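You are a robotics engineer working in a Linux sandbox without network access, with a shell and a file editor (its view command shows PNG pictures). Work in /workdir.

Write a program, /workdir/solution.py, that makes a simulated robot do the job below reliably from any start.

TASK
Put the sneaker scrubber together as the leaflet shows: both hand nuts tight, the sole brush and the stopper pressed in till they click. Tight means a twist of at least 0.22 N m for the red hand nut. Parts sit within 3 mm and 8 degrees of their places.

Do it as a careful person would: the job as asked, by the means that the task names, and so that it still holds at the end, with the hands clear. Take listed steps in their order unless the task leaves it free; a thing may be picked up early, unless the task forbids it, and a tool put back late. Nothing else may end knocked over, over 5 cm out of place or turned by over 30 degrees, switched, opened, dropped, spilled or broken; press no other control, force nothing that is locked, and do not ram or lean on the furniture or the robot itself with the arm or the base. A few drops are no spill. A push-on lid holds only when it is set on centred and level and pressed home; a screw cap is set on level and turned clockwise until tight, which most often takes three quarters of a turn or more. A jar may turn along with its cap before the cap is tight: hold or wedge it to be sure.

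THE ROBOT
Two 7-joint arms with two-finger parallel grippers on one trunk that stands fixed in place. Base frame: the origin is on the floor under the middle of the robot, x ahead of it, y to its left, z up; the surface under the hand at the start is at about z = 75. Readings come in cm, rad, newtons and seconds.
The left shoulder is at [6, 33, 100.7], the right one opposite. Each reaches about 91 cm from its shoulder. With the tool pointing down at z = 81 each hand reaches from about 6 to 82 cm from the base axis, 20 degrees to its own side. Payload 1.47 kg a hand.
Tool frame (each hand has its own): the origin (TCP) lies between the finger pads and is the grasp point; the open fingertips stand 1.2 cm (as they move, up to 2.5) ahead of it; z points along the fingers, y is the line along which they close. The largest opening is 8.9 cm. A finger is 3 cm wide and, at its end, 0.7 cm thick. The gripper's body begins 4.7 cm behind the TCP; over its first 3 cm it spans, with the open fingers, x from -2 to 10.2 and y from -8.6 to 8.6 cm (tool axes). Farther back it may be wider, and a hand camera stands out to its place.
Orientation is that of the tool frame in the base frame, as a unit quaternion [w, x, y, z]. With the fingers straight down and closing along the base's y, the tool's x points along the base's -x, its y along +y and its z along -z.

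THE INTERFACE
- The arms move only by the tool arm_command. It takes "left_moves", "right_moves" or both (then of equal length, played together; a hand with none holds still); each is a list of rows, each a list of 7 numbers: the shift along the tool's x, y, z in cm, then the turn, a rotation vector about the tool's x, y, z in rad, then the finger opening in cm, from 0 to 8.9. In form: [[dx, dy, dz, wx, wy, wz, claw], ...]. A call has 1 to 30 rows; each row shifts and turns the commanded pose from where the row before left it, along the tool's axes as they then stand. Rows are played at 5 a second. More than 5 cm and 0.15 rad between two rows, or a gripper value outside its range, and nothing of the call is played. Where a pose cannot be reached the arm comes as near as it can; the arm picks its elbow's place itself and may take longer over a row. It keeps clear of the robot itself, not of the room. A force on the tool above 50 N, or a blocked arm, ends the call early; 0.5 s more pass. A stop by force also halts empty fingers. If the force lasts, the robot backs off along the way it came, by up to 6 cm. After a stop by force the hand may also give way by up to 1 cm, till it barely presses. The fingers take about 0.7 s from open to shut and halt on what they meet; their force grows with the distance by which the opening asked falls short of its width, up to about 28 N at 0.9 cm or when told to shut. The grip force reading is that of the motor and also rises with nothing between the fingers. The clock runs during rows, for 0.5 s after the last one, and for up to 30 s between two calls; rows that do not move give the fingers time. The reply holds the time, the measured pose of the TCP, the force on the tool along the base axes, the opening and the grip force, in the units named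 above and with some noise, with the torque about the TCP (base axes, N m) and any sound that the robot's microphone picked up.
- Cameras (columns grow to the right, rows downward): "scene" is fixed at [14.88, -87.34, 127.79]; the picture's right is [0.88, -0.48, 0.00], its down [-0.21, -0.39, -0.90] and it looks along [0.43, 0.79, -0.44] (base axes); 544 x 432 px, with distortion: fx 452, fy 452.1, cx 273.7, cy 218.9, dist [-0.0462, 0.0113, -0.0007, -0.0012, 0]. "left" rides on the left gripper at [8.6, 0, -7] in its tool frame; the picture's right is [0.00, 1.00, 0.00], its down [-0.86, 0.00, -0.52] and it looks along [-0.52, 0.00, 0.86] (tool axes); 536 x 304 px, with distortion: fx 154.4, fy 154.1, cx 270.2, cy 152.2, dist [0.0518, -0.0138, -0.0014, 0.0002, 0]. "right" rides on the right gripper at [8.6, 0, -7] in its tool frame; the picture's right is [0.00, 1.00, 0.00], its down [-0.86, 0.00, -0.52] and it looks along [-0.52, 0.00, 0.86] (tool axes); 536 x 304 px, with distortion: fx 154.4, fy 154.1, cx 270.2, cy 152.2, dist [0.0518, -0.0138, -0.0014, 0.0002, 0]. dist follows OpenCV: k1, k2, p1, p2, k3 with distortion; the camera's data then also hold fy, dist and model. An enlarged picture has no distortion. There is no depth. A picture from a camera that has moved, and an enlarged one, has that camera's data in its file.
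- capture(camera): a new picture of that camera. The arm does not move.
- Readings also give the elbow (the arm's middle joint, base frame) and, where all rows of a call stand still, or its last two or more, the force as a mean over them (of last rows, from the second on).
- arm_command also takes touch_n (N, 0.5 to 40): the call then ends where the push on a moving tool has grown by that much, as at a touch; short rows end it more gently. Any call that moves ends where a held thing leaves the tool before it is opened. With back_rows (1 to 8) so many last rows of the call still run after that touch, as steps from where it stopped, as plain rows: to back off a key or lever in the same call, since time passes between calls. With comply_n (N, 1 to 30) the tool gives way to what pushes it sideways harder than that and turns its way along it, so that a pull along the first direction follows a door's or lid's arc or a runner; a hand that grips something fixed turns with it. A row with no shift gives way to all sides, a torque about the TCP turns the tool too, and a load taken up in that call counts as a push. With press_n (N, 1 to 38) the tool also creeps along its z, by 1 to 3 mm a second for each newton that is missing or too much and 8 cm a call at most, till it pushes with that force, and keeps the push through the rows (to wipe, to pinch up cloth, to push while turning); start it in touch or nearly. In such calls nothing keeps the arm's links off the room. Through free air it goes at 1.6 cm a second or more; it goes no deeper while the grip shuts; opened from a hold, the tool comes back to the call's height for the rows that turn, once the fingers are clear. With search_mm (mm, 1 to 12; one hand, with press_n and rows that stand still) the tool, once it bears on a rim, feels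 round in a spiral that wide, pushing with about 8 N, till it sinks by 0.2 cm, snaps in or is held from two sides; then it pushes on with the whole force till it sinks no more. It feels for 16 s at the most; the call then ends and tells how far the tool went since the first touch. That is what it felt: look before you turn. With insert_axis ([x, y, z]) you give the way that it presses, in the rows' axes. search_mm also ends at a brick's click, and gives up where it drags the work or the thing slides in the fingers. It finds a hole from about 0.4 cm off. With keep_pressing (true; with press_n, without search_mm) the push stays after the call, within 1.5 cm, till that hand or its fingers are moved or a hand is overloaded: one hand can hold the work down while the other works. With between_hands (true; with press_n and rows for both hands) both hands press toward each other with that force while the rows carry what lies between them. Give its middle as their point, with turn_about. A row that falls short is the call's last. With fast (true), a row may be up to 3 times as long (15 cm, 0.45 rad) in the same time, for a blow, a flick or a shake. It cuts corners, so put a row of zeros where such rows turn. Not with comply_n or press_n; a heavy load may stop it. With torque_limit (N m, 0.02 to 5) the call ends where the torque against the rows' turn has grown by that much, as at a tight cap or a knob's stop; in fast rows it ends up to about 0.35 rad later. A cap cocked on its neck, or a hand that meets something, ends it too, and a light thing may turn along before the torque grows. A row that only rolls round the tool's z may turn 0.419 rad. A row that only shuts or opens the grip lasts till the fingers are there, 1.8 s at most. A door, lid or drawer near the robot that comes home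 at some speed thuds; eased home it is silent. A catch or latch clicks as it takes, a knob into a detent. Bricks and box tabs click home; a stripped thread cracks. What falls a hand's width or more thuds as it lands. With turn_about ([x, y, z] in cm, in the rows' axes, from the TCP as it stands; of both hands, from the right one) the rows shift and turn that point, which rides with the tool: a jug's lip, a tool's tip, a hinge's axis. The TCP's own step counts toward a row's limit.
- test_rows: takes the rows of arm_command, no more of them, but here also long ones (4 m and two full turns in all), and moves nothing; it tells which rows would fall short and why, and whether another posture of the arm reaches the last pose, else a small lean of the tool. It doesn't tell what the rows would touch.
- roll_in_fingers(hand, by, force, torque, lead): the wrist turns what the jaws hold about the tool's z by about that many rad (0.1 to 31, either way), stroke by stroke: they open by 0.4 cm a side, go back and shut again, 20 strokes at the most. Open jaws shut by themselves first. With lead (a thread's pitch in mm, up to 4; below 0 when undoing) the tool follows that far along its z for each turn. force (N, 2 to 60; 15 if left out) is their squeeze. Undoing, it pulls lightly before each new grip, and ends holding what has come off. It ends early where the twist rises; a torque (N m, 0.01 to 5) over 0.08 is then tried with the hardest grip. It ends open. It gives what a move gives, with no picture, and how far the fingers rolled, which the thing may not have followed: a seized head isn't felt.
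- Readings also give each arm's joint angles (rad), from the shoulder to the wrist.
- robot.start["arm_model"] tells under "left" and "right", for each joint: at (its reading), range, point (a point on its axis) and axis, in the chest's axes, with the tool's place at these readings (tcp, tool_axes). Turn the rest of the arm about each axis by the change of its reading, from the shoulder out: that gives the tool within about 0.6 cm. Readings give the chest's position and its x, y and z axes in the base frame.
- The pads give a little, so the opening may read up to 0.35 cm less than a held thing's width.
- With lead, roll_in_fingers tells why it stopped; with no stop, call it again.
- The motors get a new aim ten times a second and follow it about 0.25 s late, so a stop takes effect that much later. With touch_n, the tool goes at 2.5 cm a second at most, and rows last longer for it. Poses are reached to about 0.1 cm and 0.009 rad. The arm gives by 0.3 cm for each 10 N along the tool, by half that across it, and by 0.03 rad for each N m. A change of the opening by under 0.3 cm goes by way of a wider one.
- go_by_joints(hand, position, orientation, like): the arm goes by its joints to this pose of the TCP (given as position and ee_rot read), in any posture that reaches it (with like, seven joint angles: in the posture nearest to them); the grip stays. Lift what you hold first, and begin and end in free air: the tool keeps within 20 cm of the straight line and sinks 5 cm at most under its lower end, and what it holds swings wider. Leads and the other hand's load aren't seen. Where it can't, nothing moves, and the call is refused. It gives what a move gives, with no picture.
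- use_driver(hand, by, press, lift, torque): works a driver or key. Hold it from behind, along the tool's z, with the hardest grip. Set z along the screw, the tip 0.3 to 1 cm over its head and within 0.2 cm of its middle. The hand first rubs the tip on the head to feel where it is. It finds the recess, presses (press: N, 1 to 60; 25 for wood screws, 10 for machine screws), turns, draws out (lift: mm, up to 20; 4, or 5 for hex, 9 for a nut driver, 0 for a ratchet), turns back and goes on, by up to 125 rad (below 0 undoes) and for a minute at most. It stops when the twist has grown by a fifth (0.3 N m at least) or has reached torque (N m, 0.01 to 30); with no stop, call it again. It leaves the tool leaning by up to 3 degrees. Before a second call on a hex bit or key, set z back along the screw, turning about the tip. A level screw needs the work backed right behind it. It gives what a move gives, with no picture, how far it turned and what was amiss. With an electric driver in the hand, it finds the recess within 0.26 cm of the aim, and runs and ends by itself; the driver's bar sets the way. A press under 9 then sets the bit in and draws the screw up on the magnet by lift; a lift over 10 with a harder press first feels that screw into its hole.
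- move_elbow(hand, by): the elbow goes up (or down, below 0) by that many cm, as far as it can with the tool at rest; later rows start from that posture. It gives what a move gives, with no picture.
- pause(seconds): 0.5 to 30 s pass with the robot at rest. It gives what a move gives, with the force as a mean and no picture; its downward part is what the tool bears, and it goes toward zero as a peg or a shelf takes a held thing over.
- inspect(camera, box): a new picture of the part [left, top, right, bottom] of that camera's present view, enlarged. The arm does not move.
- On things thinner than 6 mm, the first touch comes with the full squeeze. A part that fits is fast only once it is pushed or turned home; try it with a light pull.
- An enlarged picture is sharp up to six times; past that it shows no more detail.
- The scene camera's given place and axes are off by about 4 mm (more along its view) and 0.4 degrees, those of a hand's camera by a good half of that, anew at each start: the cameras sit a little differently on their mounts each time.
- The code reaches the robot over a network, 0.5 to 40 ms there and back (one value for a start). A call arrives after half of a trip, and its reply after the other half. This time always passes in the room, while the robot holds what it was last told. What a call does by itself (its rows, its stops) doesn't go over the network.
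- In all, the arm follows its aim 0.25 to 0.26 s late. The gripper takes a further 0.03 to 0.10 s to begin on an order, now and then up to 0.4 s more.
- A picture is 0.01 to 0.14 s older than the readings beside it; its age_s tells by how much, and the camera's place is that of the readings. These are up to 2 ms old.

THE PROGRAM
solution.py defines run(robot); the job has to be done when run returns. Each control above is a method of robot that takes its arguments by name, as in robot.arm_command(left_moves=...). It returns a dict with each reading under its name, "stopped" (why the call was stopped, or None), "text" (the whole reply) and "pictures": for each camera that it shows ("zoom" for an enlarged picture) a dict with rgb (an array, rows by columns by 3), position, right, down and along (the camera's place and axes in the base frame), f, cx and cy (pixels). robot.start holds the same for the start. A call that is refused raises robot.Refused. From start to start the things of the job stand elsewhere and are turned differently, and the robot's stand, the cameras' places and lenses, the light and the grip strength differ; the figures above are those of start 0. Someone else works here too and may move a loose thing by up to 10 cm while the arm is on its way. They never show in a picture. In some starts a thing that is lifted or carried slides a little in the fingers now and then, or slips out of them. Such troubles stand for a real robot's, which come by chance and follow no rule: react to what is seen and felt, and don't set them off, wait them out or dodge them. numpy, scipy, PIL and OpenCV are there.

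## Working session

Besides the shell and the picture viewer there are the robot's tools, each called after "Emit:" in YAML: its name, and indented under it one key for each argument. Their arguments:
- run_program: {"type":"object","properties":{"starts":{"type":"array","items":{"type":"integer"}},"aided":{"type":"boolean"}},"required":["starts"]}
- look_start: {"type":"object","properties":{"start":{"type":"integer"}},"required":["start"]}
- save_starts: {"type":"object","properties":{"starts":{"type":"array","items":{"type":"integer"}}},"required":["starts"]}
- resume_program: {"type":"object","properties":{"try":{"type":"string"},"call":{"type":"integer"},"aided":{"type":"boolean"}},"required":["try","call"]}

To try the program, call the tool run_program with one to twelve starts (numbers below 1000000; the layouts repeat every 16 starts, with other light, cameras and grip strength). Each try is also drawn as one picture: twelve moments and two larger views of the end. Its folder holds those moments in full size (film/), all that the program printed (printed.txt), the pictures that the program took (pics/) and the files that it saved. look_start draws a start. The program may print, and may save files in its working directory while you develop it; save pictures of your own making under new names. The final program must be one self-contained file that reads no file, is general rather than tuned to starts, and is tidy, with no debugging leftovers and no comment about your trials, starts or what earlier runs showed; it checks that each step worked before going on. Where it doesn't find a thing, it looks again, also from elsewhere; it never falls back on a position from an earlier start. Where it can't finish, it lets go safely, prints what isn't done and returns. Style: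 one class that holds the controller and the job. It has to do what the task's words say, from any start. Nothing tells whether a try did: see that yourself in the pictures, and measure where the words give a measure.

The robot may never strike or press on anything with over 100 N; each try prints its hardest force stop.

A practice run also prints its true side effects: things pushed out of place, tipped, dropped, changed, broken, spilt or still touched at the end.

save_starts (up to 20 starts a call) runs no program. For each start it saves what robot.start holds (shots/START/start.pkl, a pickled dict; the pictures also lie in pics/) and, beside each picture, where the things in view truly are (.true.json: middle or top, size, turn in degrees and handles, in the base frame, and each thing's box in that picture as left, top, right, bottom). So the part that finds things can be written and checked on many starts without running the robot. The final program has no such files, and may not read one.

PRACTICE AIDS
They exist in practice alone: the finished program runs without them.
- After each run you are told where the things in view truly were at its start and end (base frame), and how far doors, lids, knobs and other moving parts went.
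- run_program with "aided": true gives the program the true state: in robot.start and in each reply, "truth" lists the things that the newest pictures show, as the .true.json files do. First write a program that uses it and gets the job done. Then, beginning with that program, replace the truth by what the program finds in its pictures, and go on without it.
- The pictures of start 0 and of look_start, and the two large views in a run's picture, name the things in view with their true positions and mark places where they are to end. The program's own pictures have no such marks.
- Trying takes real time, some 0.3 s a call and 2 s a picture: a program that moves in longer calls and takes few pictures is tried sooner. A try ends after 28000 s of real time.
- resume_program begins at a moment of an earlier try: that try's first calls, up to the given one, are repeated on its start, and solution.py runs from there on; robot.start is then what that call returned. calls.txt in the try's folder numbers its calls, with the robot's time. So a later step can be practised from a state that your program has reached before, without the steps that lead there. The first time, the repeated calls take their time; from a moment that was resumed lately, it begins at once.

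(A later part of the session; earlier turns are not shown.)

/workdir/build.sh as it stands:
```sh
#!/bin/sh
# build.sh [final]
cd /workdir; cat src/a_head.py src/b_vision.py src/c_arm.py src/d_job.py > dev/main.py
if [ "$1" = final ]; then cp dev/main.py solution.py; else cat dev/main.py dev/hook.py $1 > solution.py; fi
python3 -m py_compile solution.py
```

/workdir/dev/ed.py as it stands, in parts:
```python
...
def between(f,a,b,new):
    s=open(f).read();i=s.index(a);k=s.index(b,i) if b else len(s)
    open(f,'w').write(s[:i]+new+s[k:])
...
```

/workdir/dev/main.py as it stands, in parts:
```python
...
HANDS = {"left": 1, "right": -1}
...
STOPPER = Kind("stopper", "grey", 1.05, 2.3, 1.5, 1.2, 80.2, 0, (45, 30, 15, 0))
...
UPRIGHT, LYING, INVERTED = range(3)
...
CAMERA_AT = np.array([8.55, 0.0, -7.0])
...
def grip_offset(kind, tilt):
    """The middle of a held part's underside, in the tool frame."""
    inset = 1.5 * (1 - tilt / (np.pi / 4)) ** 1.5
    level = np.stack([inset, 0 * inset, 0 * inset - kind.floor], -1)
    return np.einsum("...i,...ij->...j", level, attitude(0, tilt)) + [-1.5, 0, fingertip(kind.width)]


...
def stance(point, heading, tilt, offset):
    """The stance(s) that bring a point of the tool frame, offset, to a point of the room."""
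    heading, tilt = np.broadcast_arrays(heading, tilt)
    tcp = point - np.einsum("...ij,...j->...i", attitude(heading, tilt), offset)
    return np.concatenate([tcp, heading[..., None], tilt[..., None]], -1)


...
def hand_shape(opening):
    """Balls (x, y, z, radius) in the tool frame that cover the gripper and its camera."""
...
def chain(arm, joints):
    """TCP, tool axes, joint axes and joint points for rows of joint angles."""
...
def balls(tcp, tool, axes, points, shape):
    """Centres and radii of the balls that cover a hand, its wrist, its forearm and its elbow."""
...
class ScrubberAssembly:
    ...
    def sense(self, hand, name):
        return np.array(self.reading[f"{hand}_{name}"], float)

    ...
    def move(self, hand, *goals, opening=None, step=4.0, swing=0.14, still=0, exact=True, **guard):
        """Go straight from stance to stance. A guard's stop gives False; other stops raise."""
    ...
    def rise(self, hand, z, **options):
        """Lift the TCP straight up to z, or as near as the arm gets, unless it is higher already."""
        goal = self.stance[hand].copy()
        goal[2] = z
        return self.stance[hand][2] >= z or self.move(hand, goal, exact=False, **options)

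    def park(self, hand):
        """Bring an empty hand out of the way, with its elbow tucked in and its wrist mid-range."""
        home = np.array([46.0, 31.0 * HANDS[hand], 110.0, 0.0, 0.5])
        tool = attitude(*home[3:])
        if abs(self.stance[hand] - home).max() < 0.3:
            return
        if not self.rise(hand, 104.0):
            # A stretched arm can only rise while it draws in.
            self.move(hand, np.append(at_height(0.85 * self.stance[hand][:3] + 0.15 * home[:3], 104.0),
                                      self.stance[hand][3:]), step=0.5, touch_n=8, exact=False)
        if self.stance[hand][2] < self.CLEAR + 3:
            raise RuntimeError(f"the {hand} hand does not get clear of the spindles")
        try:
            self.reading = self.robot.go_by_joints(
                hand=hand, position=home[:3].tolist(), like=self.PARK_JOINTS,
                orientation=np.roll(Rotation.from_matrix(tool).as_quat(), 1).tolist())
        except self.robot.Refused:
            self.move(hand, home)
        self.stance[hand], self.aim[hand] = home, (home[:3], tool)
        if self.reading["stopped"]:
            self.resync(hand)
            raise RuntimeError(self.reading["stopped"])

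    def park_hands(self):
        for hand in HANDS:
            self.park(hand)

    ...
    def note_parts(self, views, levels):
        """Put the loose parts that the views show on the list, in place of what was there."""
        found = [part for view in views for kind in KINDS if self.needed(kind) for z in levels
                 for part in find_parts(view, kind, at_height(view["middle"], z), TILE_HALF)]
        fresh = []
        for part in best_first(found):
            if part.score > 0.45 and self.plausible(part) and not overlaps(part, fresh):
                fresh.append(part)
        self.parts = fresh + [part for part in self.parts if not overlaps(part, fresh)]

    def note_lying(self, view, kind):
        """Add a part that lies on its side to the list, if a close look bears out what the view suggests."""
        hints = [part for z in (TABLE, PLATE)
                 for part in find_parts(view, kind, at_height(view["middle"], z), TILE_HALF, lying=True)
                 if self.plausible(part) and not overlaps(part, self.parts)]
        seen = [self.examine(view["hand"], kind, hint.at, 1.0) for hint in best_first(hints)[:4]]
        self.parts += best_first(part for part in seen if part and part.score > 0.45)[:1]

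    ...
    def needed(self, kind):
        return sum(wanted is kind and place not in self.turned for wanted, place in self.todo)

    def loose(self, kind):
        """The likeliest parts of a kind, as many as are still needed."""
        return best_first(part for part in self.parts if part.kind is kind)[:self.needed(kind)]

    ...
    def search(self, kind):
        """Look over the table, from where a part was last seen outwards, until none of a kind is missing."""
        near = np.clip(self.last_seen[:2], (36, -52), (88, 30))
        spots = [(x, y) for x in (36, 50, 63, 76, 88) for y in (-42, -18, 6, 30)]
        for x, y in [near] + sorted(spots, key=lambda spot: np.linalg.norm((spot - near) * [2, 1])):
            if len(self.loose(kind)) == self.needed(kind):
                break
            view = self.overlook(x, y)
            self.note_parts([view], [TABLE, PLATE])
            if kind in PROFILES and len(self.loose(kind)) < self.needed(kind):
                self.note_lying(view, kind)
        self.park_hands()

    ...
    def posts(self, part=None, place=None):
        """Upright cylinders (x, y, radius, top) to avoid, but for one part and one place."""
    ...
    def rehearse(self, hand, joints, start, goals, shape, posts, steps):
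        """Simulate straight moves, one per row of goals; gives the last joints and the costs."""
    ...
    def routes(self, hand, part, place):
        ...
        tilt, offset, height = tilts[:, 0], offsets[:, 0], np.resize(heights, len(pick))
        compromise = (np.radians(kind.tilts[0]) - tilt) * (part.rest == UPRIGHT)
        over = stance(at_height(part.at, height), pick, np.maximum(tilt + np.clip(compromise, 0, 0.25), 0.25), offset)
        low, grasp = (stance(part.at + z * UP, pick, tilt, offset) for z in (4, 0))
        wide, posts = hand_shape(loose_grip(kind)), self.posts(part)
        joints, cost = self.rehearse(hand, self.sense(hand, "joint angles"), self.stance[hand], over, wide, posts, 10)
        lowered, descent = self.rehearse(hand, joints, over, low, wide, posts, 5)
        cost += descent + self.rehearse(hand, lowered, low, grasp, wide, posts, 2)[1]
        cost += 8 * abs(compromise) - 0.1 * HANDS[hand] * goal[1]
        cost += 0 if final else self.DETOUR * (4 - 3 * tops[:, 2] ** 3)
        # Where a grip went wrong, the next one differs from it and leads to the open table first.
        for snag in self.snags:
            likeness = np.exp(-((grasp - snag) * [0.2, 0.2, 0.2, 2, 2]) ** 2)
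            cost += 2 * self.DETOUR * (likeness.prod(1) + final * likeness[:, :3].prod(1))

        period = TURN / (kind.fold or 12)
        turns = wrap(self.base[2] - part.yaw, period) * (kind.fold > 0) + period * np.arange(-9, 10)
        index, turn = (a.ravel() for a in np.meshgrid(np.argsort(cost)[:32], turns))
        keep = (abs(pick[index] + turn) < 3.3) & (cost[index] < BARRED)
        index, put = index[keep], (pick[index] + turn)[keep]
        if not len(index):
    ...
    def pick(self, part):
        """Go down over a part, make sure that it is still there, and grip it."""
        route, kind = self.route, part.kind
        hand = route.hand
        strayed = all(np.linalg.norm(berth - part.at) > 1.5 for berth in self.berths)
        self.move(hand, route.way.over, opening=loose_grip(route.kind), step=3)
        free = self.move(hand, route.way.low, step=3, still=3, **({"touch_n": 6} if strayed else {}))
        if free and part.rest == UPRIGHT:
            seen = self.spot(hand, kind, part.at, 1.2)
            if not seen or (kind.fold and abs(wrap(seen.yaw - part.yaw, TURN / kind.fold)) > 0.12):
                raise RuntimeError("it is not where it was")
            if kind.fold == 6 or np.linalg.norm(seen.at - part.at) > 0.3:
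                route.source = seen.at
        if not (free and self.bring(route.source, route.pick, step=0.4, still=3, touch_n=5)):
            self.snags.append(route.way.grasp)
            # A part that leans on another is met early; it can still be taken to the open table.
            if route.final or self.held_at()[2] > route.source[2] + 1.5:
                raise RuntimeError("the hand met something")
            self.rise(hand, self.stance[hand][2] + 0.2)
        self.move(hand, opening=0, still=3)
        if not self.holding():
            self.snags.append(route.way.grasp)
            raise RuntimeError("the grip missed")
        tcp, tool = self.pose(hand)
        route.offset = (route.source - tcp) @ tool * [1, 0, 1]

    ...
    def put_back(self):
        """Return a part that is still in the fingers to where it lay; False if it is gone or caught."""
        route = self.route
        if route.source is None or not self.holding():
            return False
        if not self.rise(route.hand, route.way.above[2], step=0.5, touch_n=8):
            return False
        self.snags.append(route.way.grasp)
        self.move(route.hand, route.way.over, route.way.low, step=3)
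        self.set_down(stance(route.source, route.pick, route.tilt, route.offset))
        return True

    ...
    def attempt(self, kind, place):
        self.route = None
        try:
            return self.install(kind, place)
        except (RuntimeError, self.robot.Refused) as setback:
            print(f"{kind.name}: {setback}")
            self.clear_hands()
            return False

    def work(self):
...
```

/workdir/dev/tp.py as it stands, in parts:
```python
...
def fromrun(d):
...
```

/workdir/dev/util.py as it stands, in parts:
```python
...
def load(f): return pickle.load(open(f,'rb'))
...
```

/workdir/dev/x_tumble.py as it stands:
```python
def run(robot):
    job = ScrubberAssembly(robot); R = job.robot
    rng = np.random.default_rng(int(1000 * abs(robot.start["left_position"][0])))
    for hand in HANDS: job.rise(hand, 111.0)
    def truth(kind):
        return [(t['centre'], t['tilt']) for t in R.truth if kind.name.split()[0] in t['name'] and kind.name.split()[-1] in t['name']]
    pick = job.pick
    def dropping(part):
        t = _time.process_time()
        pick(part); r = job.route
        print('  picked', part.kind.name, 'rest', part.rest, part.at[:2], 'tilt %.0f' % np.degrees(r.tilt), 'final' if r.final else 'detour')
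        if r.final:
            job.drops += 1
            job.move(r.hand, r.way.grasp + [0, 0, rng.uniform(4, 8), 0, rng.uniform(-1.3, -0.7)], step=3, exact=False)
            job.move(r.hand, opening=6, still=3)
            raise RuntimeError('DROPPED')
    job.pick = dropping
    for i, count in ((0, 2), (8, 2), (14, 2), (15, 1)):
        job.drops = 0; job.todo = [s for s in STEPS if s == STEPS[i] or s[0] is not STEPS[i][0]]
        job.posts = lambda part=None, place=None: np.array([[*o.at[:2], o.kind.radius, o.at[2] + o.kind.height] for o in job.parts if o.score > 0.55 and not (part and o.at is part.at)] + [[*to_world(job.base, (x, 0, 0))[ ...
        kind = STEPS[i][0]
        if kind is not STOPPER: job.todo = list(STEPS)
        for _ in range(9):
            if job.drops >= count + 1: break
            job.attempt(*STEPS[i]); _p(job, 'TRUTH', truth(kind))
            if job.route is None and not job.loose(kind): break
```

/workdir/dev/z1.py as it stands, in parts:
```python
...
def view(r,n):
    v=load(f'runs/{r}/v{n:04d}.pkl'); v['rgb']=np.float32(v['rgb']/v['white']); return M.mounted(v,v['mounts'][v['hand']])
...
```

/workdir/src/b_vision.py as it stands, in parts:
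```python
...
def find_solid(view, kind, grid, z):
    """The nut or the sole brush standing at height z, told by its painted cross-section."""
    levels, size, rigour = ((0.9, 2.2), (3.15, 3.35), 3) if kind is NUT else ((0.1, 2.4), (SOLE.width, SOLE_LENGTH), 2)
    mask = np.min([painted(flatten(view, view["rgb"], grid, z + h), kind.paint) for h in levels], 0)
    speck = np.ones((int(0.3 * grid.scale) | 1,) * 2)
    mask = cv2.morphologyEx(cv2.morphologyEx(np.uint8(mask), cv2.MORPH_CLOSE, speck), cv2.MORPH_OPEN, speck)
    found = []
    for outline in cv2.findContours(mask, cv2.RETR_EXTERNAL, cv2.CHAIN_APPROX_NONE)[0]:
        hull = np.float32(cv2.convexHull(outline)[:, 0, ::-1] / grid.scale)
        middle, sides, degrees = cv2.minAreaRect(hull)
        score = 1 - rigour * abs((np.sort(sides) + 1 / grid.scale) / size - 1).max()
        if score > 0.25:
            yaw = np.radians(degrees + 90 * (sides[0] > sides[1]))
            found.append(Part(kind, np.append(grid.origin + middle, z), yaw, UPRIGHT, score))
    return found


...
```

Emit:
run_program:
  starts: [0,4,7,10]
  aided: true

```text
start 0: the program ran to its end; ended at 645 s after 315 calls; force stops 0; side effects: none; picture: runs/021_start0/film.png
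truly, at the start (base frame, cm): scrubber base middle [69.9, -5.7, 85.0], turned -95.0 degrees; orange splash ring middle [42.6, -16.0, 75.5], turned 163.0 degrees; orange splash ring middle [76.4, 18.5, 75.5], turned -110.0 degrees; black brush middle [63.4, 21.0, 76.6], turned -91.0 degrees; black brush middle [70.4, -45.1, 76.6], turned -89.0 degrees; yellow brush middle [46.5, -41.5, 76.6], turned 170.0 degrees; yellow brush middle [47.7, 35.5, 76.6], turned -61.0 degrees; blue spacer middle [44.9, -5.6, 75.9], turned -98.0 degrees; blue spacer middle [74.8, -25.4, 75.9], turned -158.0 degrees; white brush middle [47.4, 21.6, 76.6], turned -160.0 degrees; white brush middle [64.6, -32.5, 76.6], turned -94.0 degrees; steel clamp ring middle [47.4, -25.0, 75.4], turned -125.0 degrees; steel clamp ring middle [72.3, 28.8, 75.4], turned -160.0 degrees; red hand nut middle [46.7, 7.2, 76.2], turned 43.0 degrees; red hand nut middle [81.6, -22.0, 76.2], turned 17.0 degrees; green sole brush middle [51.6, -13.7, 76.5], turned -21.0 degrees
truly, at the end (base frame, cm): scrubber base middle [69.9, -5.7, 85.0], turned -95.0 degrees; orange splash ring middle [42.6, -16.0, 75.5], turned 163.0 degrees; orange splash ring middle [76.4, 18.5, 75.5], turned -110.0 degrees; black brush middle [63.4, 21.0, 76.6], turned -91.0 degrees; black brush middle [70.4, -45.1, 76.6], turned -89.0 degrees; yellow brush middle [46.5, -41.5, 76.6], turned 170.0 degrees; yellow brush middle [47.7, 35.5, 76.6], turned -61.0 degrees; blue spacer middle [49.8, -8.6, 75.9], turned -97.0 degrees; blue spacer middle [53.0, 2.5, 75.9], turned -156.0 degrees; white brush middle [47.4, 21.6, 76.6], turned -160.0 degrees; white brush middle [64.6, -32.5, 76.6], turned -94.0 degrees; steel clamp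 ring middle [47.4, -25.0, 75.4], turned -125.0 degrees; steel clamp ring middle [72.3, 28.8, 75.4], turned -160.0 degrees; red hand nut middle [44.2, 6.2, 76.2], turned -145.0 degrees; red hand nut middle [77.4, -22.1, 76.2], turned -3.0 degrees; green sole brush middle [51.7, -13.8, 76.5], turned -23.0 degrees
  picked stopper rest 0 [ 47.04 -33.29] tilt 45 final
stopper: DROPPED
  picked stopper rest 2 [ 44.76 -25.54] tilt -35 detour
  picked stopper rest 1 [54.19  7.91] tilt -35 detour
  picked stopper rest 0 [46.3   0.79] tilt 45 final
stopper: DROPPED
  picked stopper rest 0 [43.19  1.85] tilt 45 final
stopper: DROPPED
  picked blue spacer rest 0 [ 74.85 -25.46] tilt 45 final
blue spacer: DROPPED
Clearing the hands: the right hand does not get clear of the spindles
  picked blue spacer rest 0 [ 77.94 -19.11] tilt 15 final
blue spacer: DROPPED
  picked blue spacer rest 0 [ 77.08 -19.01] tilt 8 detour
  picked blue spacer rest 0 [44.89 -5.64] tilt 45 final
blue spacer: DROPPED
  picked hand nut rest 0 [ 81.62 -22.06] tilt 30 final
hand nut: DROPPED
  picked hand nut rest 0 [ 80.02 -22.45] tilt 30 final
hand nut: DROPPED
  picked hand nut rest 0 [ 78.09 -22.16] tilt 15 final
hand nut: DROPPED
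  picked hand nut rest 0 [46.61  7.19] tilt 45 final
hand nut: DROPPED
  picked hand nut rest 0 [42.38  4.97] tilt 45 final
hand nut: DROPPED

start 4: the program ran to its end; ended at 423 s after 272 calls; force stops 0; side effects: none; picture: runs/021_start4/film.png
truly, at the start (base frame, cm): scrubber base middle [55.0, 1.1, 85.0], turned -98.0 degrees; orange splash ring middle [31.8, -13.3, 75.5], turned 0.0 degrees; orange splash ring middle [60.3, 22.4, 75.5], turned -173.0 degrees; black brush middle [52.7, 33.7, 76.6], turned -28.0 degrees; black brush middle [46.0, -34.5, 76.6], turned -113.0 degrees; yellow brush middle [62.5, -23.6, 76.6], turned 96.0 degrees; yellow brush middle [79.3, 25.8, 76.6], turned -76.0 degrees; blue spacer middle [67.9, -0.4, 75.9], turned 148.0 degrees; blue spacer middle [60.4, -44.1, 75.9], turned 25.0 degrees; white brush middle [32.8, 27.9, 76.6], turned 16.0 degrees; white brush middle [50.1, -23.3, 76.6], turned -107.0 degrees; steel clamp ring middle [39.6, -20.6, 75.4], turned -2.0 degrees; steel clamp ring middle [36.2, 16.9, 75.4], turned 97.0 degrees; red hand nut middle [42.7, 12.0, 76.2], turned -157.0 degrees; red hand nut middle [70.3, -34.5, 76.2], turned 62.0 degrees; green sole brush middle [38.8, 3.4, 76.5], turned -41.0 degrees
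truly, at the end (base frame, cm): scrubber base middle [55.0, 1.1, 85.0], turned -98.0 degrees; orange splash ring middle [31.8, -13.3, 75.5], turned 0.0 degrees; orange splash ring middle [60.3, 22.4, 75.5], turned -173.0 degrees; black brush middle [52.7, 33.7, 76.6], turned -28.0 degrees; black brush middle [46.0, -34.5, 76.6], turned -113.0 degrees; yellow brush middle [62.5, -23.6, 76.6], turned 96.0 degrees; yellow brush middle [79.3, 25.8, 76.6], turned -76.0 degrees; blue spacer middle [67.9, -0.4, 75.9], turned 148.0 degrees; blue spacer middle [61.2, -32.9, 75.9], turned -7.0 degrees; white brush middle [32.8, 27.9, 76.6], turned 16.0 degrees; white brush middle [50.1, -23.3, 76.6], turned -107.0 degrees; steel clamp ring middle [39.6, -20.6, 75.4], turned -2.0 degrees; steel clamp ring middle [36.2, 16.9, 75.4], turned 97.0 degrees; red hand nut middle [41.8, 10.3, 76.7], turned 158.0 degrees; red hand nut middle [66.0, -37.4, 76.7], turned -30.0 degrees; green sole brush middle [38.7, 3.3, 76.5], turned -40.0 degrees
  picked stopper rest 0 [ 34.69 -33.57] tilt 45 final
stopper: DROPPED
  picked stopper rest 0 [ 35.02 -30.17] tilt 45 final
stopper: DROPPED
  picked stopper rest 0 [ 35.91 -26.11] tilt 45 final
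stopper: DROPPED
  picked blue spacer rest 0 [ 60.34 -44.01] tilt 45 final
blue spacer: DROPPED
  picked blue spacer rest 0 [ 60.37 -38.66] tilt 45 final
blue spacer: DROPPED
  picked blue spacer rest 0 [ 65.4  -45.76] tilt 45 final
blue spacer: DROPPED
  picked hand nut rest 0 [ 70.25 -34.59] tilt 45 final
hand nut: DROPPED
hand nut: it lies another way up than it seemed from afar
hand nut: it lies another way up than it seemed from afar
hand nut: it lies another way up than it seemed from afar
hand nut: it lies another way up than it seemed from afar
hand nut: it lies another way up than it seemed from afar
hand nut: it lies another way up than it seemed from afar
hand nut: it lies another way up than it seemed from afar
hand nut: it lies another way up than it seemed from afar
  picked hand nut rest 0 [42.72 11.87] tilt 45 final
hand nut: DROPPED
  picked hand nut rest 0 [41.06  9.22] tilt 45 final
hand nut: DROPPED

start 7: the program ran to its end; ended at 564 s after 360 calls; force stops 0; side effects: none; picture: runs/021_start7/film.png
truly, at the start (base frame, cm): scrubber base middle [48.5, -9.2, 85.0], turned -88.0 degrees; orange splash ring middle [31.5, -13.0, 75.5], turned 36.0 degrees; orange splash ring middle [72.6, 21.2, 75.5], turned 116.0 degrees; black brush middle [48.1, 15.7, 76.6], turned -92.0 degrees; black brush middle [33.2, -43.7, 76.6], turned 132.0 degrees; yellow brush middle [34.3, -24.9, 76.6], turned -57.0 degrees; yellow brush middle [40.0, 27.4, 76.6], turned -96.0 degrees; blue spacer middle [61.6, -7.3, 75.9], turned -19.0 degrees; blue spacer middle [61.9, -41.8, 75.9], turned 21.0 degrees; white brush middle [34.4, 9.7, 76.6], turned -83.0 degrees; white brush middle [50.9, -35.1, 76.6], turned 163.0 degrees;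 steel clamp ring middle [50.4, -47.1, 75.4], turned -94.0 degrees; steel clamp ring middle [53.0, 25.0, 75.4], turned -112.0 degrees; red hand nut middle [56.7, 13.0, 76.2], turned -45.0 degrees; red hand nut middle [62.4, -25.6, 76.2], turned -77.0 degrees; green sole brush middle [30.7, -3.1, 76.5], turned 54.0 degrees
truly, at the end (base frame, cm): scrubber base middle [48.5, -9.2, 85.0], turned -88.0 degrees; orange splash ring middle [31.5, -13.0, 75.5], turned 36.0 degrees; orange splash ring middle [72.6, 21.2, 75.5], turned 116.0 degrees; black brush middle [48.1, 15.7, 76.6], turned -92.0 degrees; black brush middle [33.2, -43.7, 76.6], turned 132.0 degrees; yellow brush middle [34.3, -24.9, 76.6], turned -57.0 degrees; yellow brush middle [40.0, 27.4, 76.6], turned -96.0 degrees; blue spacer middle [61.6, -7.3, 75.9], turned -19.0 degrees; blue spacer middle [61.9, -41.8, 75.9], turned 21.0 degrees; white brush middle [34.4, 9.7, 76.6], turned -83.0 degrees; white brush middle [50.9, -35.1, 76.6], turned 163.0 degrees; steel clamp ring middle [50.4, -47.1, 75.4], turned -94.0 degrees; steel clamp ring middle [53.0, 25.0, 75.4], turned -112.0 degrees; red hand nut middle [56.7, 13.0, 76.2], turned -45.0 degrees; red hand nut middle [62.4, -25.6, 76.2], turned -77.0 degrees; green sole brush middle [30.7, -3.1, 76.5], turned 54.0 degrees
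 get clear of the spindles
blue spacer: the right hand does not get clear of the spindles
Clearing the hands: the right hand does not get clear of the spindles
hand nut: the right hand does not get clear of the spindles
Clearing the hands: the right hand does not get clear of the spindles
hand nut: the right hand does not get clear of the spindles
Clearing the hands: the right hand does not get clear of the spindles
hand nut: the right hand does not get clear of the spindles
Clearing the hands: the right hand does not get clear of the spindles
hand nut: the right hand does not get clear of the spindles
Clearing the hands: the right hand does not get clear of the spindles
hand nut: the right hand does not get clear of the spindles
Clearing the hands: the right hand does not get clear of the spindles
hand nut: the right hand does not get clear of the spindles
Clearing the hands: the right hand does not get clear of the spindles
hand nut: the right hand does not get clear of the spindles
Clearing the hands: the right hand does not get clear of the spindles
hand nut: the right hand does not get clear of the spindles
Clearing the hands: the right hand does not get clear of the spindles
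hand nut: the right hand does not get clear of the spindles
Clearing the hands: the right hand does not get clear of the spindles
hand nut: the right hand does not get clear of the spindles
Clearing the hands: the right hand does not get clear of the spindles
hand nut: the right hand does not get clear of the spindles
Clearing the hands: the right hand does not get clear of the spindles
hand nut: the right hand does not get clear of the spindles
Clearing the hands: the right hand does not get clear of the spindles
hand nut: the right hand does not get clear of the spindles
Clearing the hands: the right hand does not get clear of the spindles
hand nut: the right hand does not get clear of the spindles
Clearing the hands: the right hand does not get clear of the spindles
hand nut: the right hand does not get clear of the spindles
Clearing the hands: the right hand does not get clear of the spindles
hand nut: the right hand does not get clear of the spindles
Clearing the hands: the right hand does not get clear of the spindles
hand nut: the right hand does not get clear of the spindles
Clearing the hands: the right hand does not get clear of the spindles
hand nut: the right hand does not get clear of the spindles
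Clearing the hands: the right hand does not get clear of the spindles

start 10: the program ran to its end; ended at 2260 s after 1146 calls; force stops 0; side effects: scrub nut on the floor; picture: runs/021_start10/film.png
truly, at the start (base frame, cm): scrubber base middle [67.7, -5.7, 85.0], turned 92.0 degrees; orange splash ring middle [50.4, -20.3, 75.5], turned 175.0 degrees; orange splash ring middle [80.6, 21.0, 75.5], turned 156.0 degrees; black brush middle [57.2, 16.2, 76.6], turned -70.0 degrees; black brush middle [54.7, -41.0, 76.6], turned 162.0 degrees; yellow brush middle [41.8, -42.2, 76.6], turned 25.0 degrees; yellow brush middle [53.5, 31.0, 76.6], turned -151.0 degrees; blue spacer middle [40.5, 0.8, 75.9], turned -97.0 degrees; blue spacer middle [70.8, -44.4, 75.9], turned -46.0 degrees; white brush middle [42.4, 20.1, 76.6], turned -84.0 degrees; white brush middle [60.1, -29.1, 76.6], turned -104.0 degrees; steel clamp ring middle [48.0, -13.3, 75.4], turned -55.0 degrees; steel clamp ring middle [63.3, 27.2, 75.4], turned 108.0 degrees; red hand nut middle [36.7, 6.8, 76.2], turned 0.0 degrees; red hand nut middle [50.9, -28.9, 76.2], turned 28.0 degrees; green sole brush middle [52.6, 0.4, 76.5], turned 104.0 degrees
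truly, at the end (base frame, cm): scrubber base middle [67.7, -5.7, 85.0], turned 92.0 degrees; orange splash ring middle [50.4, -20.3, 75.5], turned 175.0 degrees; orange splash ring middle [80.6, 21.0, 75.5], turned 156.0 degrees; black brush middle [57.3, 16.3, 76.6], turned -70.0 degrees; black brush middle [54.7, -41.0, 76.6], turned 162.0 degrees; yellow brush middle [41.8, -42.2, 76.6], turned 25.0 degrees; yellow brush middle [53.5, 31.0, 76.6], turned -151.0 degrees; blue spacer middle [50.7, 10.9, 75.9], turned -135.0 degrees; blue spacer middle [70.8, -44.4, 75.9], turned -46.0 degrees; white brush middle [42.4, 20.1, 76.6], turned -84.0 degrees; white brush middle [60.1, -29.1, 76.6], turned -104.0 degrees; steel clamp ring middle [48.0, -13.3, 75.4], turned -55.0 degrees; steel clamp ring middle [63.3, 27.2, 75.4], turned 108.0 degrees; red hand nut middle [101.2, 30.8, 1.7], turned 171.0 degrees; red hand nut middle [51.5, -31.1, 76.2], turned -23.0 degrees; green sole brush middle [52.6, 0.4, 76.5], turned 104.0 degrees
.95] tilt -35 detour
  picked stopper rest 1 [ 39.14 -19.05] tilt 65 detour
  picked stopper rest 0 [ 39.37 -17.72] tilt 45 final
stopper: DROPPED
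  picked stopper rest 1 [ 35.91 -12.43] tilt 65 detour
  picked stopper rest 0 [ 39.27 -17.63] tilt 45 final
stopper: DROPPED
  picked blue spacer rest 0 [40.51  0.78] tilt 45 final
blue spacer: DROPPED
  picked blue spacer rest 0 [41.83  1.87] tilt 45 final
blue spacer: DROPPED
  picked blue spacer rest 0 [52.07 12.03] tilt 45 final
blue spacer: DROPPED
  picked hand nut rest 0 [36.66  6.85] tilt 45 final
hand nut: DROPPED
hand nut: stopped in row 9 (left hand): the arm was blocked (forearm on something outside); the commanded pose is now the measured one
hand nut: stopped in row 9 (left hand): the arm was blocked (forearm on something outside); the commanded pose is now the measured one
hand nut: stopped in row 9 (left hand): the arm was blocked (forearm on something outside); the commanded pose is now the measured one
hand nut: stopped in row 9 (left hand): the arm was blocked (forearm on something outside); the commanded pose is now the measured one
hand nut: stopped in row 9 (left hand): the arm was blocked (forearm on something outside); the commanded pose is now the measured one
hand nut: stopped in row 9 (left hand): the arm was blocked (forearm on something outside); the commanded pose is now the measured one
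hand nut: stopped in row 9 (left hand): the arm was blocked (forearm on something outside); the commanded pose is now the measured one
hand nut: stopped in row 9 (left hand): the arm was blocked (forearm on something outside); the commanded pose is now the measured one
hand nut: stopped in row 9 (left hand): the arm was blocked (forearm on something outside); the commanded pose is now the measured one
hand nut: stopped in row 9 (left hand): the arm was blocked (forearm on something outside); the commanded pose is now the measured one
hand nut: stopped in row 9 (left hand): the arm was blocked (forearm on something outside); the commanded pose is now the measured one
hand nut: stopped in row 9 (left hand): the arm was blocked (forearm on something outside); the commanded pose is now the measured one
  picked hand nut rest 0 [ 50.91 -28.87] tilt 45 final
hand nut: DROPPED
hand nut: it lies another way up than it seemed from afar
hand nut: it lies another way up than it seemed from afar
hand nut: it lies another way up than it seemed from afar
hand nut: it lies another way up than it seemed from afar
```

```bash
cd /workdir; grep -B7 -A8 -m1 "another way" runs/021_start4/log.txt | grep -v fit_base | cut -c1-170; echo; grep -B3 -A8 -m1 "another way" runs/021_start10/log.txt | grep -v fit_base | cut -c1-170; echo; grep -B12 -A3 -m1 "get clear" runs/021_start7/log.txt | grep -v fit_base| cut -c1-260; echo; grep -B4 -A3 -m1 "blocked" runs/021_start10/log.txt | grep -v fit_base| cut -c1-200; head -20 runs/021_start10/printed.txt;  head -12 runs/021_start7/printed.txt
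```

```text
  278.4 #169 [('blue spacer', 61.2, -32.9, 0.72), ('yellow brush', 62.4, -23.6, 0.68), ('white brush', 50.0, -23.3, 0.7), ('black brush', 46.0, -34.5, 0.48), ('orange rin
  278.4 #170   spot hand nut [ 65.95 -37.44  75.  ] [-0.14 -0.04  0.  ] yaw 243.5 score 0.43 LYING
  282.6 #172 [('yellow brush', 62.5, -23.6, 0.61), ('blue spacer', 61.1, -32.9, 0.51), ('white brush', 50.0, -23.3, 0.7), ('black brush', 46.0, -34.5, 0.48), ('orange rin
  282.6 #173   spot hand nut [ 65.93 -37.42  75.  ] [-0.04 -0.04  0.  ] yaw 243.5 score 0.61 LYING
  286.8 #175 route hand nut right cost 25.9 tilt/pick/put [ -25. -105.  -45.] ('DETOUR', array([ 42.36, -28.43,   0.  ]))
  292.8 #177   spot hand nut [ 65.89 -37.46  75.  ] [0.11 0.12 0.  ] yaw 60.3 score 0.48 
  292.8 #177 !!! SETBACK in install it lies another way up than it seemed from afar [8.87, 4.7]
  299.4 #181 TRUTH [([42.7, 12.0, 76.2], 0), ([66.0, -37.4, 76.7], 90)]
  299.4 #183 route hand nut right cost 0.7 tilt/pick/put [45.  0. 30.] 
  302.3 #185   spot hand nut [ 66.   -37.34  75.  ] [-0.04 -0.16  0.  ] yaw 243.5 score 0.56 LYING
  302.3 #185 !!! SETBACK in install it lies another way up than it seemed from afar [8.87, 4.71]
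  306.8 #189 TRUTH [([42.7, 12.0, 76.2], 0), ([66.0, -37.4, 76.7], 90)]
  306.8 #191 route hand nut right cost 25.6 tilt/pick/put [ -25. -105.  -45.] ('DETOUR', array([ 42.36, -28.43,   0.  ]))

 1952.3 #970 [('orange ring', 80.6, 20.9, 0.72), ('steel ring', 63.3, 27.3, 0.63), ('white brush', 42.4, 20.1, 0.71), ('black brush', 57.3, 16.3, 0.7), ('yellow brush', 5
 1956.0 #972 route hand nut right cost 0.8 tilt/pick/put [ 45. -40. -40.] 
 1958.9 #974   spot hand nut [ 51.65 -31.09  75.  ] [-0.18  0.04  0.  ] yaw 96.8 score 0.92 INVERTED
 1958.9 #974 !!! SETBACK in install it lies another way up than it seemed from afar [8.86, 4.67]
 1964.0 #978 TRUTH [([101.2, 30.8, 1.7], 90), ([51.5, -31.1, 76.2], 180)]
 1965.6 #981 [('hand nut', 51.5, -31.1, 0.93), ('orange ring', 50.4, -20.3, 0.73), ('white brush', 60.1, -29.2, 0.71), ('steel ring', 48.1, -13.4, 0.69), ('black brush', 
 1969.1 #983 [('hand nut', 51.6, -31.2, 0.88), ('orange ring', 50.5, -20.3, 0.74), ('white brush', 60.2, -29.1, 0.73), ('yellow brush', 41.8, -42.2, 0.7), ('black brush',
 1973.2 #985 [('sole brush', 52.6, 0.4, 0.99), ('hand nut', 51.5, -31.0, 0.9), ('orange ring', 50.4, -20.3, 0.74), ('white brush', 60.1, -29.1, 0.69), ('yellow brush', 41
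 1977.4 #987 [('hand nut', 51.6, -31.2, 0.85), ('orange ring', 50.4, -20.2, 0.73), ('white brush', 60.2, -29.0, 0.7), ('blue spacer', 70.8, -44.4, 0.69), ('black brush', 
 1981.6 #989 [('sole brush', 52.7, 0.5, 0.98), ('hand nut', 51.6, -30.9, 0.83), ('orange ring', 50.4, -20.2, 0.72), ('white brush', 60.1, -29.0, 0.71), ('black brush', 54
 1986.4 #991 [('yellow brush', 41.8, -42.2, 0.68), ('sole brush', 52.7, 0.5, 0.98), ('hand nut', 51.6, -30.9, 0.83), ('orange ring', 50.4, -20.2, 0.72), ('white brush', 6

  462.6 #236 [('sole brush', 30.7, -2.9, 0.86), ('white brush', 34.4, 9.7, 0.7), ('yellow brush', 40.0, 27.4, 0.68), ('stopper', 32.6, 17.9, 0.57), ('black brush', 48.2, 15.7, 0.5), ('hand nut', 56.7, 13.0, 0.92), ('steel ring', 53.0, 24.9, 0.71), ('blue space
  465.0 #238 route stopper right cost 1.2 tilt/pick/put [ 45.  15. -15.] 
  470.5 #240   spot stopper [32.59 17.89 75.  ] [-0.03 -0.01  0.  ] yaw -8.4 score 0.58 
  470.5 #241 route stopper right cost 0.3 tilt/pick/put [ 45.  15. -45.] 
  476.1 #244   spot stopper [32.56 17.88 75.  ] [-0.04 -0.03  0.  ] yaw 17.2 score 0.42 
  484.9 #248 !!! SETBACK in install DROPPED [8.9, 5.95]
  486.1 #250    > arm_command ['right hand out of reach, approached as far as the arm can: row 2 (row 2: the arm would meet the other arm; short by 0.8 cm and 0.0 rad)']
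  487.0 #251    > arm_command ['right hand out of reach, approached as far as the arm can: row 1 (row 1: the arm would meet the other arm; short by 4.0 cm and 0.0 rad)']
  487.8 #252    > arm_command ['right hand out of reach, approached as far as the arm can: row 1 (row 1: the arm would meet the other arm; short by 0.4 cm and 0.0 rad)']
  488.4 #252 TRUTH []
  488.4 #253    > arm_command ['right hand out of reach, approached as far as the arm can: row 1 (row 1: the arm would meet the other arm; short by 4.1 cm and 0.0 rad)']
  489.1 #254    > arm_command ['right hand out of reach, approached as far as the arm can: row 1 (row 1: the arm would meet the other arm; short by 0.5 cm and 0.0 rad)']
  489.9 #254 !!! SETBACK in install the right hand does not get clear of the spindles [8.9, 6.35]
  489.9 #255    > arm_command ['right hand out of reach, approached as far as the arm can: row 1 (row 1: the arm would meet the other arm; short by 3.9 cm and 0.0 rad)']
  490.6 #256    > arm_command ['right hand out of reach, approached as far as the arm can: row 1 (row 1: the arm would meet the other arm; short by 0.5 cm and 0.0 rad)']
  491.3 #256 TRUTH [([61.6, -7.3, 75.9], 0), ([61.9, -41.8, 75.9], 0)]

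  730.3 #303 [('orange ring', 80.6, 20.9, 0.73), ('steel ring', 63.4, 27.2, 0.62), ('hand nut', 51.0, -28.9, 0.94), ('orange ring', 50.5, -20.2, 0.72), ('white brush', 60.2, -29.1, 0.7), ('blue spacer
  736.1 #306 [('orange ring', 80.6, 20.9, 0.73), ('steel ring', 63.4, 27.2, 0.62), ('hand nut', 51.0, -28.9, 0.94), ('orange ring', 50.5, -20.2, 0.72), ('white brush', 60.2, -29.1, 0.7), ('blue spacer
  740.9 #308 [('blue spacer', 70.7, -44.4, 0.66), ('orange ring', 80.6, 20.9, 0.73), ('steel ring', 63.4, 27.2, 0.62), ('hand nut', 51.0, -28.9, 0.94), ('orange ring', 50.5, -20.2, 0.72), ('white brus
  747.8 #311 [('orange ring', 80.7, 21.0, 0.72), ('blue spacer', 70.7, -44.4, 0.66), ('steel ring', 63.4, 27.2, 0.62), ('hand nut', 51.0, -28.9, 0.94), ('orange ring', 50.5, -20.2, 0.72), ('white brus
  747.8 #312    > arm_command ['the left forearm leant on something, up to 26 N', 'stopped in row 9 (left hand): the arm was blocked (forearm on something outside)']
  751.8 #312 !!! SETBACK in install stopped in row 9 (left hand): the arm was blocked (forearm on something outside); the commanded pose is now the measured one [8.86, 8.83]
  751.8 #313    > go_by_joints ['the left forearm leant on something, up to 12 N']
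  753.7 #313 TRUTH [([101.2, 30.8, 1.7], 90), ([50.9, -28.9, 76.2], 0)]
  picked stopper rest 0 [39.24 -6.44] tilt 45 final
stopper: DROPPED
  picked stopper rest 1 [40.65 -6.95] tilt -35 detour
  picked stopper rest 1 [ 39.14 -19.05] tilt 65 detour
  picked stopper rest 0 [ 39.37 -17.72] tilt 45 final
stopper: DROPPED
  picked stopper rest 1 [ 35.91 -12.43] tilt 65 detour
  picked stopper rest 0 [ 39.27 -17.63] tilt 45 final
stopper: DROPPED
  picked blue spacer rest 0 [40.51  0.78] tilt 45 final
blue spacer: DROPPED
  picked blue spacer rest 0 [41.83  1.87] tilt 45 final
blue spacer: DROPPED
  picked blue spacer rest 0 [52.07 12.03] tilt 45 final
blue spacer: DROPPED
  picked hand nut rest 0 [36.66  6.85] tilt 45 final
hand nut: DROPPED
hand nut: stopped in row 9 (left hand): the arm was blocked (forearm on something outside); the commanded pose is now the measured one
hand nut: stopped in row 9 (left hand): the arm was blocked (forearm on something outside); the commanded pose is now the measured one
hand nut: stopped in row 9 (left hand): the arm was blocked (forearm on something outside); the commanded pose is now the measured one
  picked stopper rest 0 [32.46 17.78] tilt 45 final
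stopper: DROPPED
stopper: stopped in row 10 (right hand): the arm was blocked (arm near the robot's body); the commanded pose is now the measured one
  picked stopper rest 0 [30.   17.26] tilt 45 final
stopper: DROPPED
  picked stopper rest 1 [44.74 22.53] tilt 0 detour
  picked stopper rest 1 [37.29 19.17] tilt 0 detour
  picked stopper rest 1 [37.26 19.77] tilt 8 detour
stopper: no hand has a free way
  picked stopper rest 1 [36.49 18.63] tilt -35 detour
  picked stopper rest 0 [32.56 17.88] tilt 45 final
stopper: DROPPED
```

```bash
cd /workdir; sed -n '305,314p' runs/021_start10/calls.txt | cut -c1-250; ls runs/021_start10 | grep -v "^[vs][0-9]"; python3 - <<'E'
from dev.z1 import *
import glob
for n in range(284,312):
    try: v=view('021_start10',n); print(n,v['hand'],v['eye'].round(),end='; ')
    except Exception: pass
st=load(sorted(glob.glob('runs/018_start26/state*'))[0]); print(st['wall'],st['leaflet'])
E
grep -B4 -A2 -m1 "near the robot" runs/021_start7/log.txt | cut -c1-200
```

```text
305 736.1 s arm_command
306 736.1 s inspect
307 740.9 s arm_command
308 740.9 s inspect
309 744.6 s go_by_joints
310 747.8 s arm_command
311 747.8 s inspect
312 751.8 s arm_command
313 753.7 s go_by_joints
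314 753.7 s inspect
calls.txt
film
film.png
log.txt
pics
printed.txt
solution.py
truth.pkl
284 right [ 36. -42. 117.]; 287 left [ 63.   6. 117.]; 290 right [ 50. -42. 117.]; 293 left [ 63.  30. 117.]; 296 right [ 63. -18. 117.]; 298 right [ 63. -42. 117.]; 301 left [ 76.   6. 117.]; 303 left [ 76.  30. 117.]; 306 right [ 76. -18. 117.]; 308 right [ 76. -42. 117.]; 311 left [ 76.   6. 119.]; 48.0 [79.5   -8.     0.131]
  102.9 #62 route stopper right cost 1.1 tilt/pick/put [ 45.  15. -15.] 
  108.0 #64   spot stopper [30.02 17.22 75.  ] [-0.01  0.05  0.  ] yaw 1.0 score 0.57 
  108.0 #65 route stopper right cost 0.2 tilt/pick/put [ 45.  15. -15.] 
  117.1 #68   spot stopper [30.01 17.27 75.  ] [-0.02 -0.03  0.  ] yaw -8.1 score 0.45 
  117.1 #69    > arm_command ["stopped in row 10 (right hand): the arm was blocked (arm near the robot's body)"]
  119.5 #69 !!! SETBACK in bring stopped in row 10 (right hand): the arm was blocked (arm near the robot's body); the commanded pose is now the measured one [8.87, 2.85]
  125.6 #73 TRUTH []
```

View /workdir/runs/021_start10/film.png

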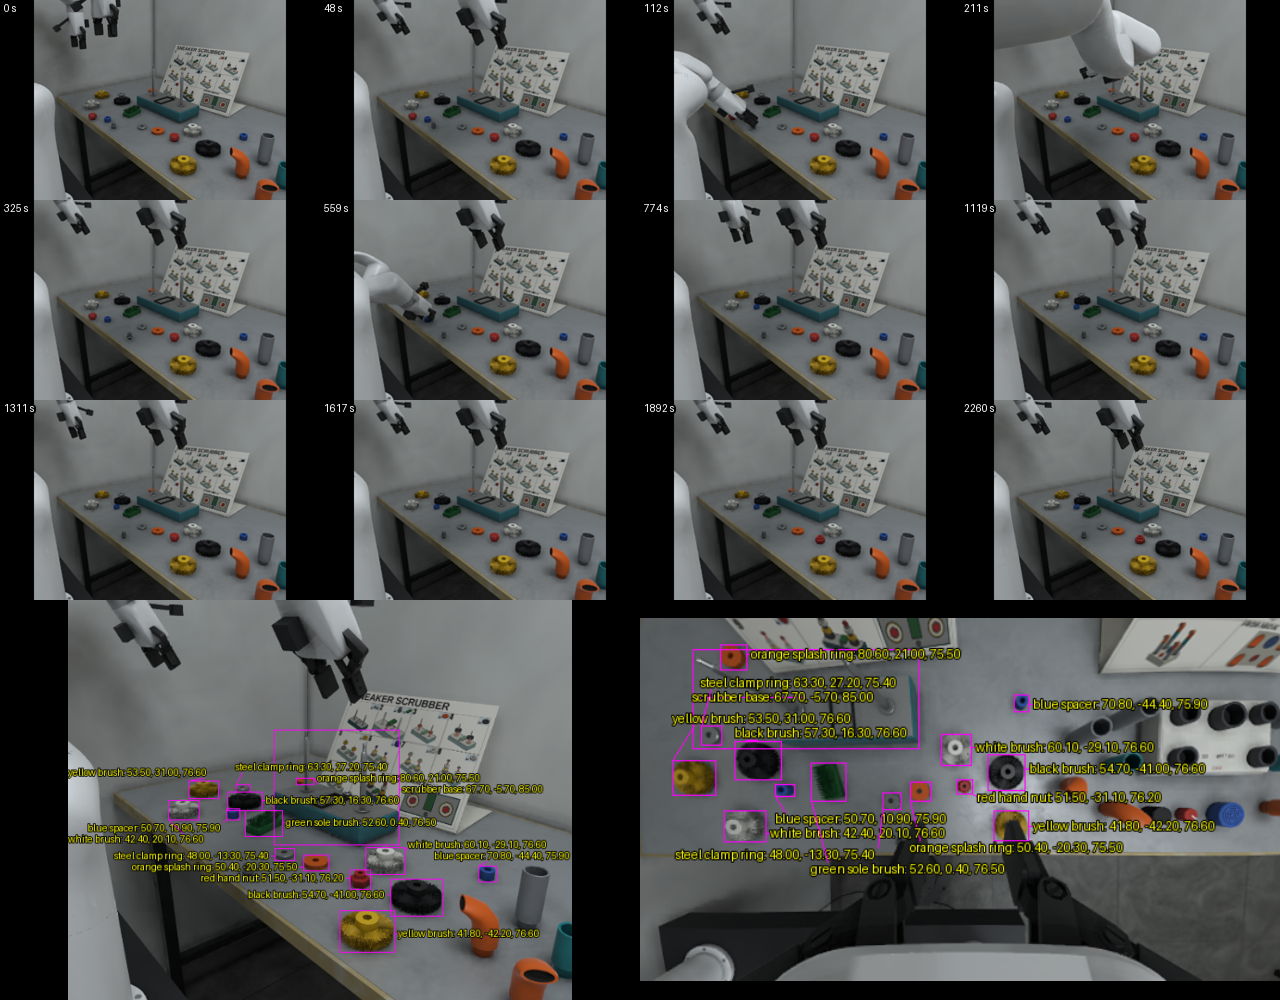

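```bash
cd /workdir; cat > dev/z9.py <<'E'
from dev.tp import *
print([ (d[-2:],fromrun(d).wall) for d in open('dev/RUNS').read().split()])
j=fromrun('runs/018_start26'); h='left'; arm=j.arms[h]
def st(x,y):
    a=max(x-76,0); return stance([x-a,y,117+a/7],0.0,0.26+a/42,CAMERA_AT)
def go(seq,q=None,s=None):
    q=j.sense(h,'joint angles') if q is None else q; s=j.stance[h] if s is None else s; o=''
    for p in seq:
        g=st(*p)[None]; q,c=j.rehearse(h,q,s,g,hand_shape(8.9),j.posts(),20); s=g
        C,R=balls(*chain(arm,q),hand_shape(8.9)); o+=f'{p} c{c[0]:.0f} ymax {(C[0,:,1]+R).max():.0f} elbow {C[0,-1].round()}; '
    print(o)
for x in (36,50,63,76,88):
    go([(x,30)]); go([(x,6),(x,30)])
j=fromrun('runs/014_start23'); h='right'; arm=j.arms[h]
for at in ([30,17.3,75.3],[32.5,17.8,75]):
    g=stance(np.array(at),np.radians(15),np.pi/4,grip_offset(STOPPER,np.pi/4))[None]; o=g+[0,0,12,0,0]
    q,c=j.rehearse(h,j.sense(h,'joint angles'),j.stance[h],o,hand_shape(3),j.posts()[-2:],20); q,c=j.rehearse(h,q,o,g,hand_shape(3),j.posts()[-2:],20)
    print(q,chain(arm,q)[3][0].round().tolist())
E
python3 -m dev.z9
```

```text
[('16', np.float64(48.0)), ('33', np.float64(52.0)), ('18', np.float64(53.0)), ('19', np.float64(49.0)), ('36', np.float64(53.0)), ('37', np.float64(48.5)), ('22', np.float64(48.0)), ('23', np.float64(48.0)), ('24', np.float64(48.5)), ('25', np.float64(49.0)), ('26', np.float64(48.0)), ('27', np.float64(53.0)), ('28', np.float64(48.0)), ('29', np.float64(48.0)), ('30', np.float64(48.0)), ('31', np.float64(48.0))]
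(36, 30) c0 ymax 39 elbow [-17.  27. 118.]; 
(36, 6) c0 ymax 38 elbow [-13.  27. 123.]; (36, 30) c0 ymax 40 elbow [-17.  30. 119.]; 
(50, 30) c0 ymax 39 elbow [ -5.  28. 128.]; 
(50, 6) c0 ymax 37 elbow [  0.  27. 129.]; (50, 30) c0 ymax 39 elbow [ -5.  28. 128.]; 
(63, 30) c0 ymax 42 elbow [  8.  31. 130.]; 
(63, 6) c1 ymax 42 elbow [ 16.  31. 129.]; (63, 30) c1 ymax 41 elbow [  8.  31. 130.]; 
(76, 30) c1 ymax 46 elbow [ 21.  35. 126.]; 
(76, 6) c5 ymax 37 elbow [ 28.  27. 120.]; (76, 30) c1019 ymax 48 elbow [ 22.  37. 126.]; 
(88, 30) c1 ymax 45 elbow [ 18.  35. 128.]; 
(88, 6) c1 ymax 41 elbow [ 25.  30. 123.]; (88, 30) c1030 ymax 48 elbow [ 19.  38. 127.]; 
[[-0.7  -1.04  2.05  2.22  0.57  0.17  0.9 ]] [[6.0, -33.0, 101.0], [6.0, -33.0, 101.0], [-13.0, -17.0, 116.0], [-11.0, -12.0, 114.0], [11.0, 6.0, 93.0], [11.0, 6.0, 93.0], [19.0, 14.0, 90.0]]
[[-0.8  -1.02  2.09  2.19  0.52  0.13  0.9 ]] [[6.0, -33.0, 101.0], [6.0, -33.0, 101.0], [-11.0, -15.0, 116.0], [-9.0, -11.0, 114.0], [13.0, 6.0, 93.0], [13.0, 6.0, 93.0], [22.0, 15.0, 90.0]]
```

```bash
cd /workdir; grep -l "leant" runs/01[4-9]*/log.txt runs/02*/log.txt; python3 - <<'E'
import sys; sys.path.insert(0,'.')
from dev.ed import *
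sub('src/b_vision.py',("(3.15, 3.35), 3)","(3.15, 3.35), 4)"))
between(J,'        if not self.rise(hand, 104.0):','        if self.stance[hand][2] < self.CLEAR + 3:\n            raise','''        self.rise(hand, 104.0)
        for share in (0.15, 0.4, 1):  # at the end of its reach, an arm can only rise as it draws in
            if self.stance[hand][2] < self.CLEAR + 3:
                goal = self.stance[hand] + (home - self.stance[hand]) * [share, share, 0.8, share, share]
                self.move(hand, goal, step=0.5, exact=False, touch_n=8)
''')
sub(J,('''        fresh = []
''','''        fresh = [part for part in self.parts if part.rest != UPRIGHT]
'''),
('(36, -52), (88, 30))','(36, -52), (88, 26))'),('(-42, -18, 6, 30)','(-42, -18, 6, 26)'),
('''                self.note_lying(view, kind)
        self.park_hands()''','''                self.note_lying(view, kind)
            self.park_hands()'''),
('0.1 * HANDS[hand] * goal[1]','0.1 * HANDS[hand] * (goal[1] + part.at[1])'),
('[0.2, 0.2, 0.2, 2, 2]','[0.35, 0.35, 0.35, 2, 2]'),
('''            self.snags.append(route.way.grasp)
            # A part that leans''','''            # A part that leans'''),
('''            self.snags.append(route.way.grasp)
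            raise RuntimeError("the grip''','''            raise RuntimeError("the grip'''),
('''        self.snags.append(route.way.grasp)
        self.move(route.hand, route.way.over, route''','''        self.move(route.hand, route.way.over, route'''),
('''            print(f"{kind.name}: {setback}")
''','''            print(f"{kind.name}: {setback}")
            if self.route and self.route.source is not None:
                self.snags.append(np.append(self.route.source, self.route.way.grasp[3:]))
'''),
('''            likeness = np.exp(-((grasp - snag) * [0.35, 0.35, 0.35, 2, 2]) ** 2)
            cost += 2 * self.DETOUR * (likeness.prod(1) + final * likeness[:, :3].prod(1))
''','''            if np.linalg.norm(part.at - snag.source) < 2.5:
                cost += 2 * self.DETOUR * (final + np.exp(-4 * np.hypot(pick - snag.pick, tilt - snag.tilt) ** 2))
'''),
('self.snags.append(np.append(self.route.source, self.route.way.grasp[3:]))','self.snags.append(self.route)'))
sub('dev/x_tumble.py',("            raise RuntimeError('DROPPED')","            r.source = None; raise RuntimeError('DROPPED')"),("((0, 2), (8, 2), (14, 2), (15, 1))","((0, 1), (8, 2), (14, 3), (15, 2))"),("rng.uniform(-1.3, -0.7)","rng.uniform(-1.3, -1.0)"),("if job.route is None and not job.loose(kind): break","if job.route is None and len(job.loose(kind)) < job.needed(kind): return"))
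E
./build.sh dev/x_tumble.py
```

```text
runs/021_start10/log.txt
```

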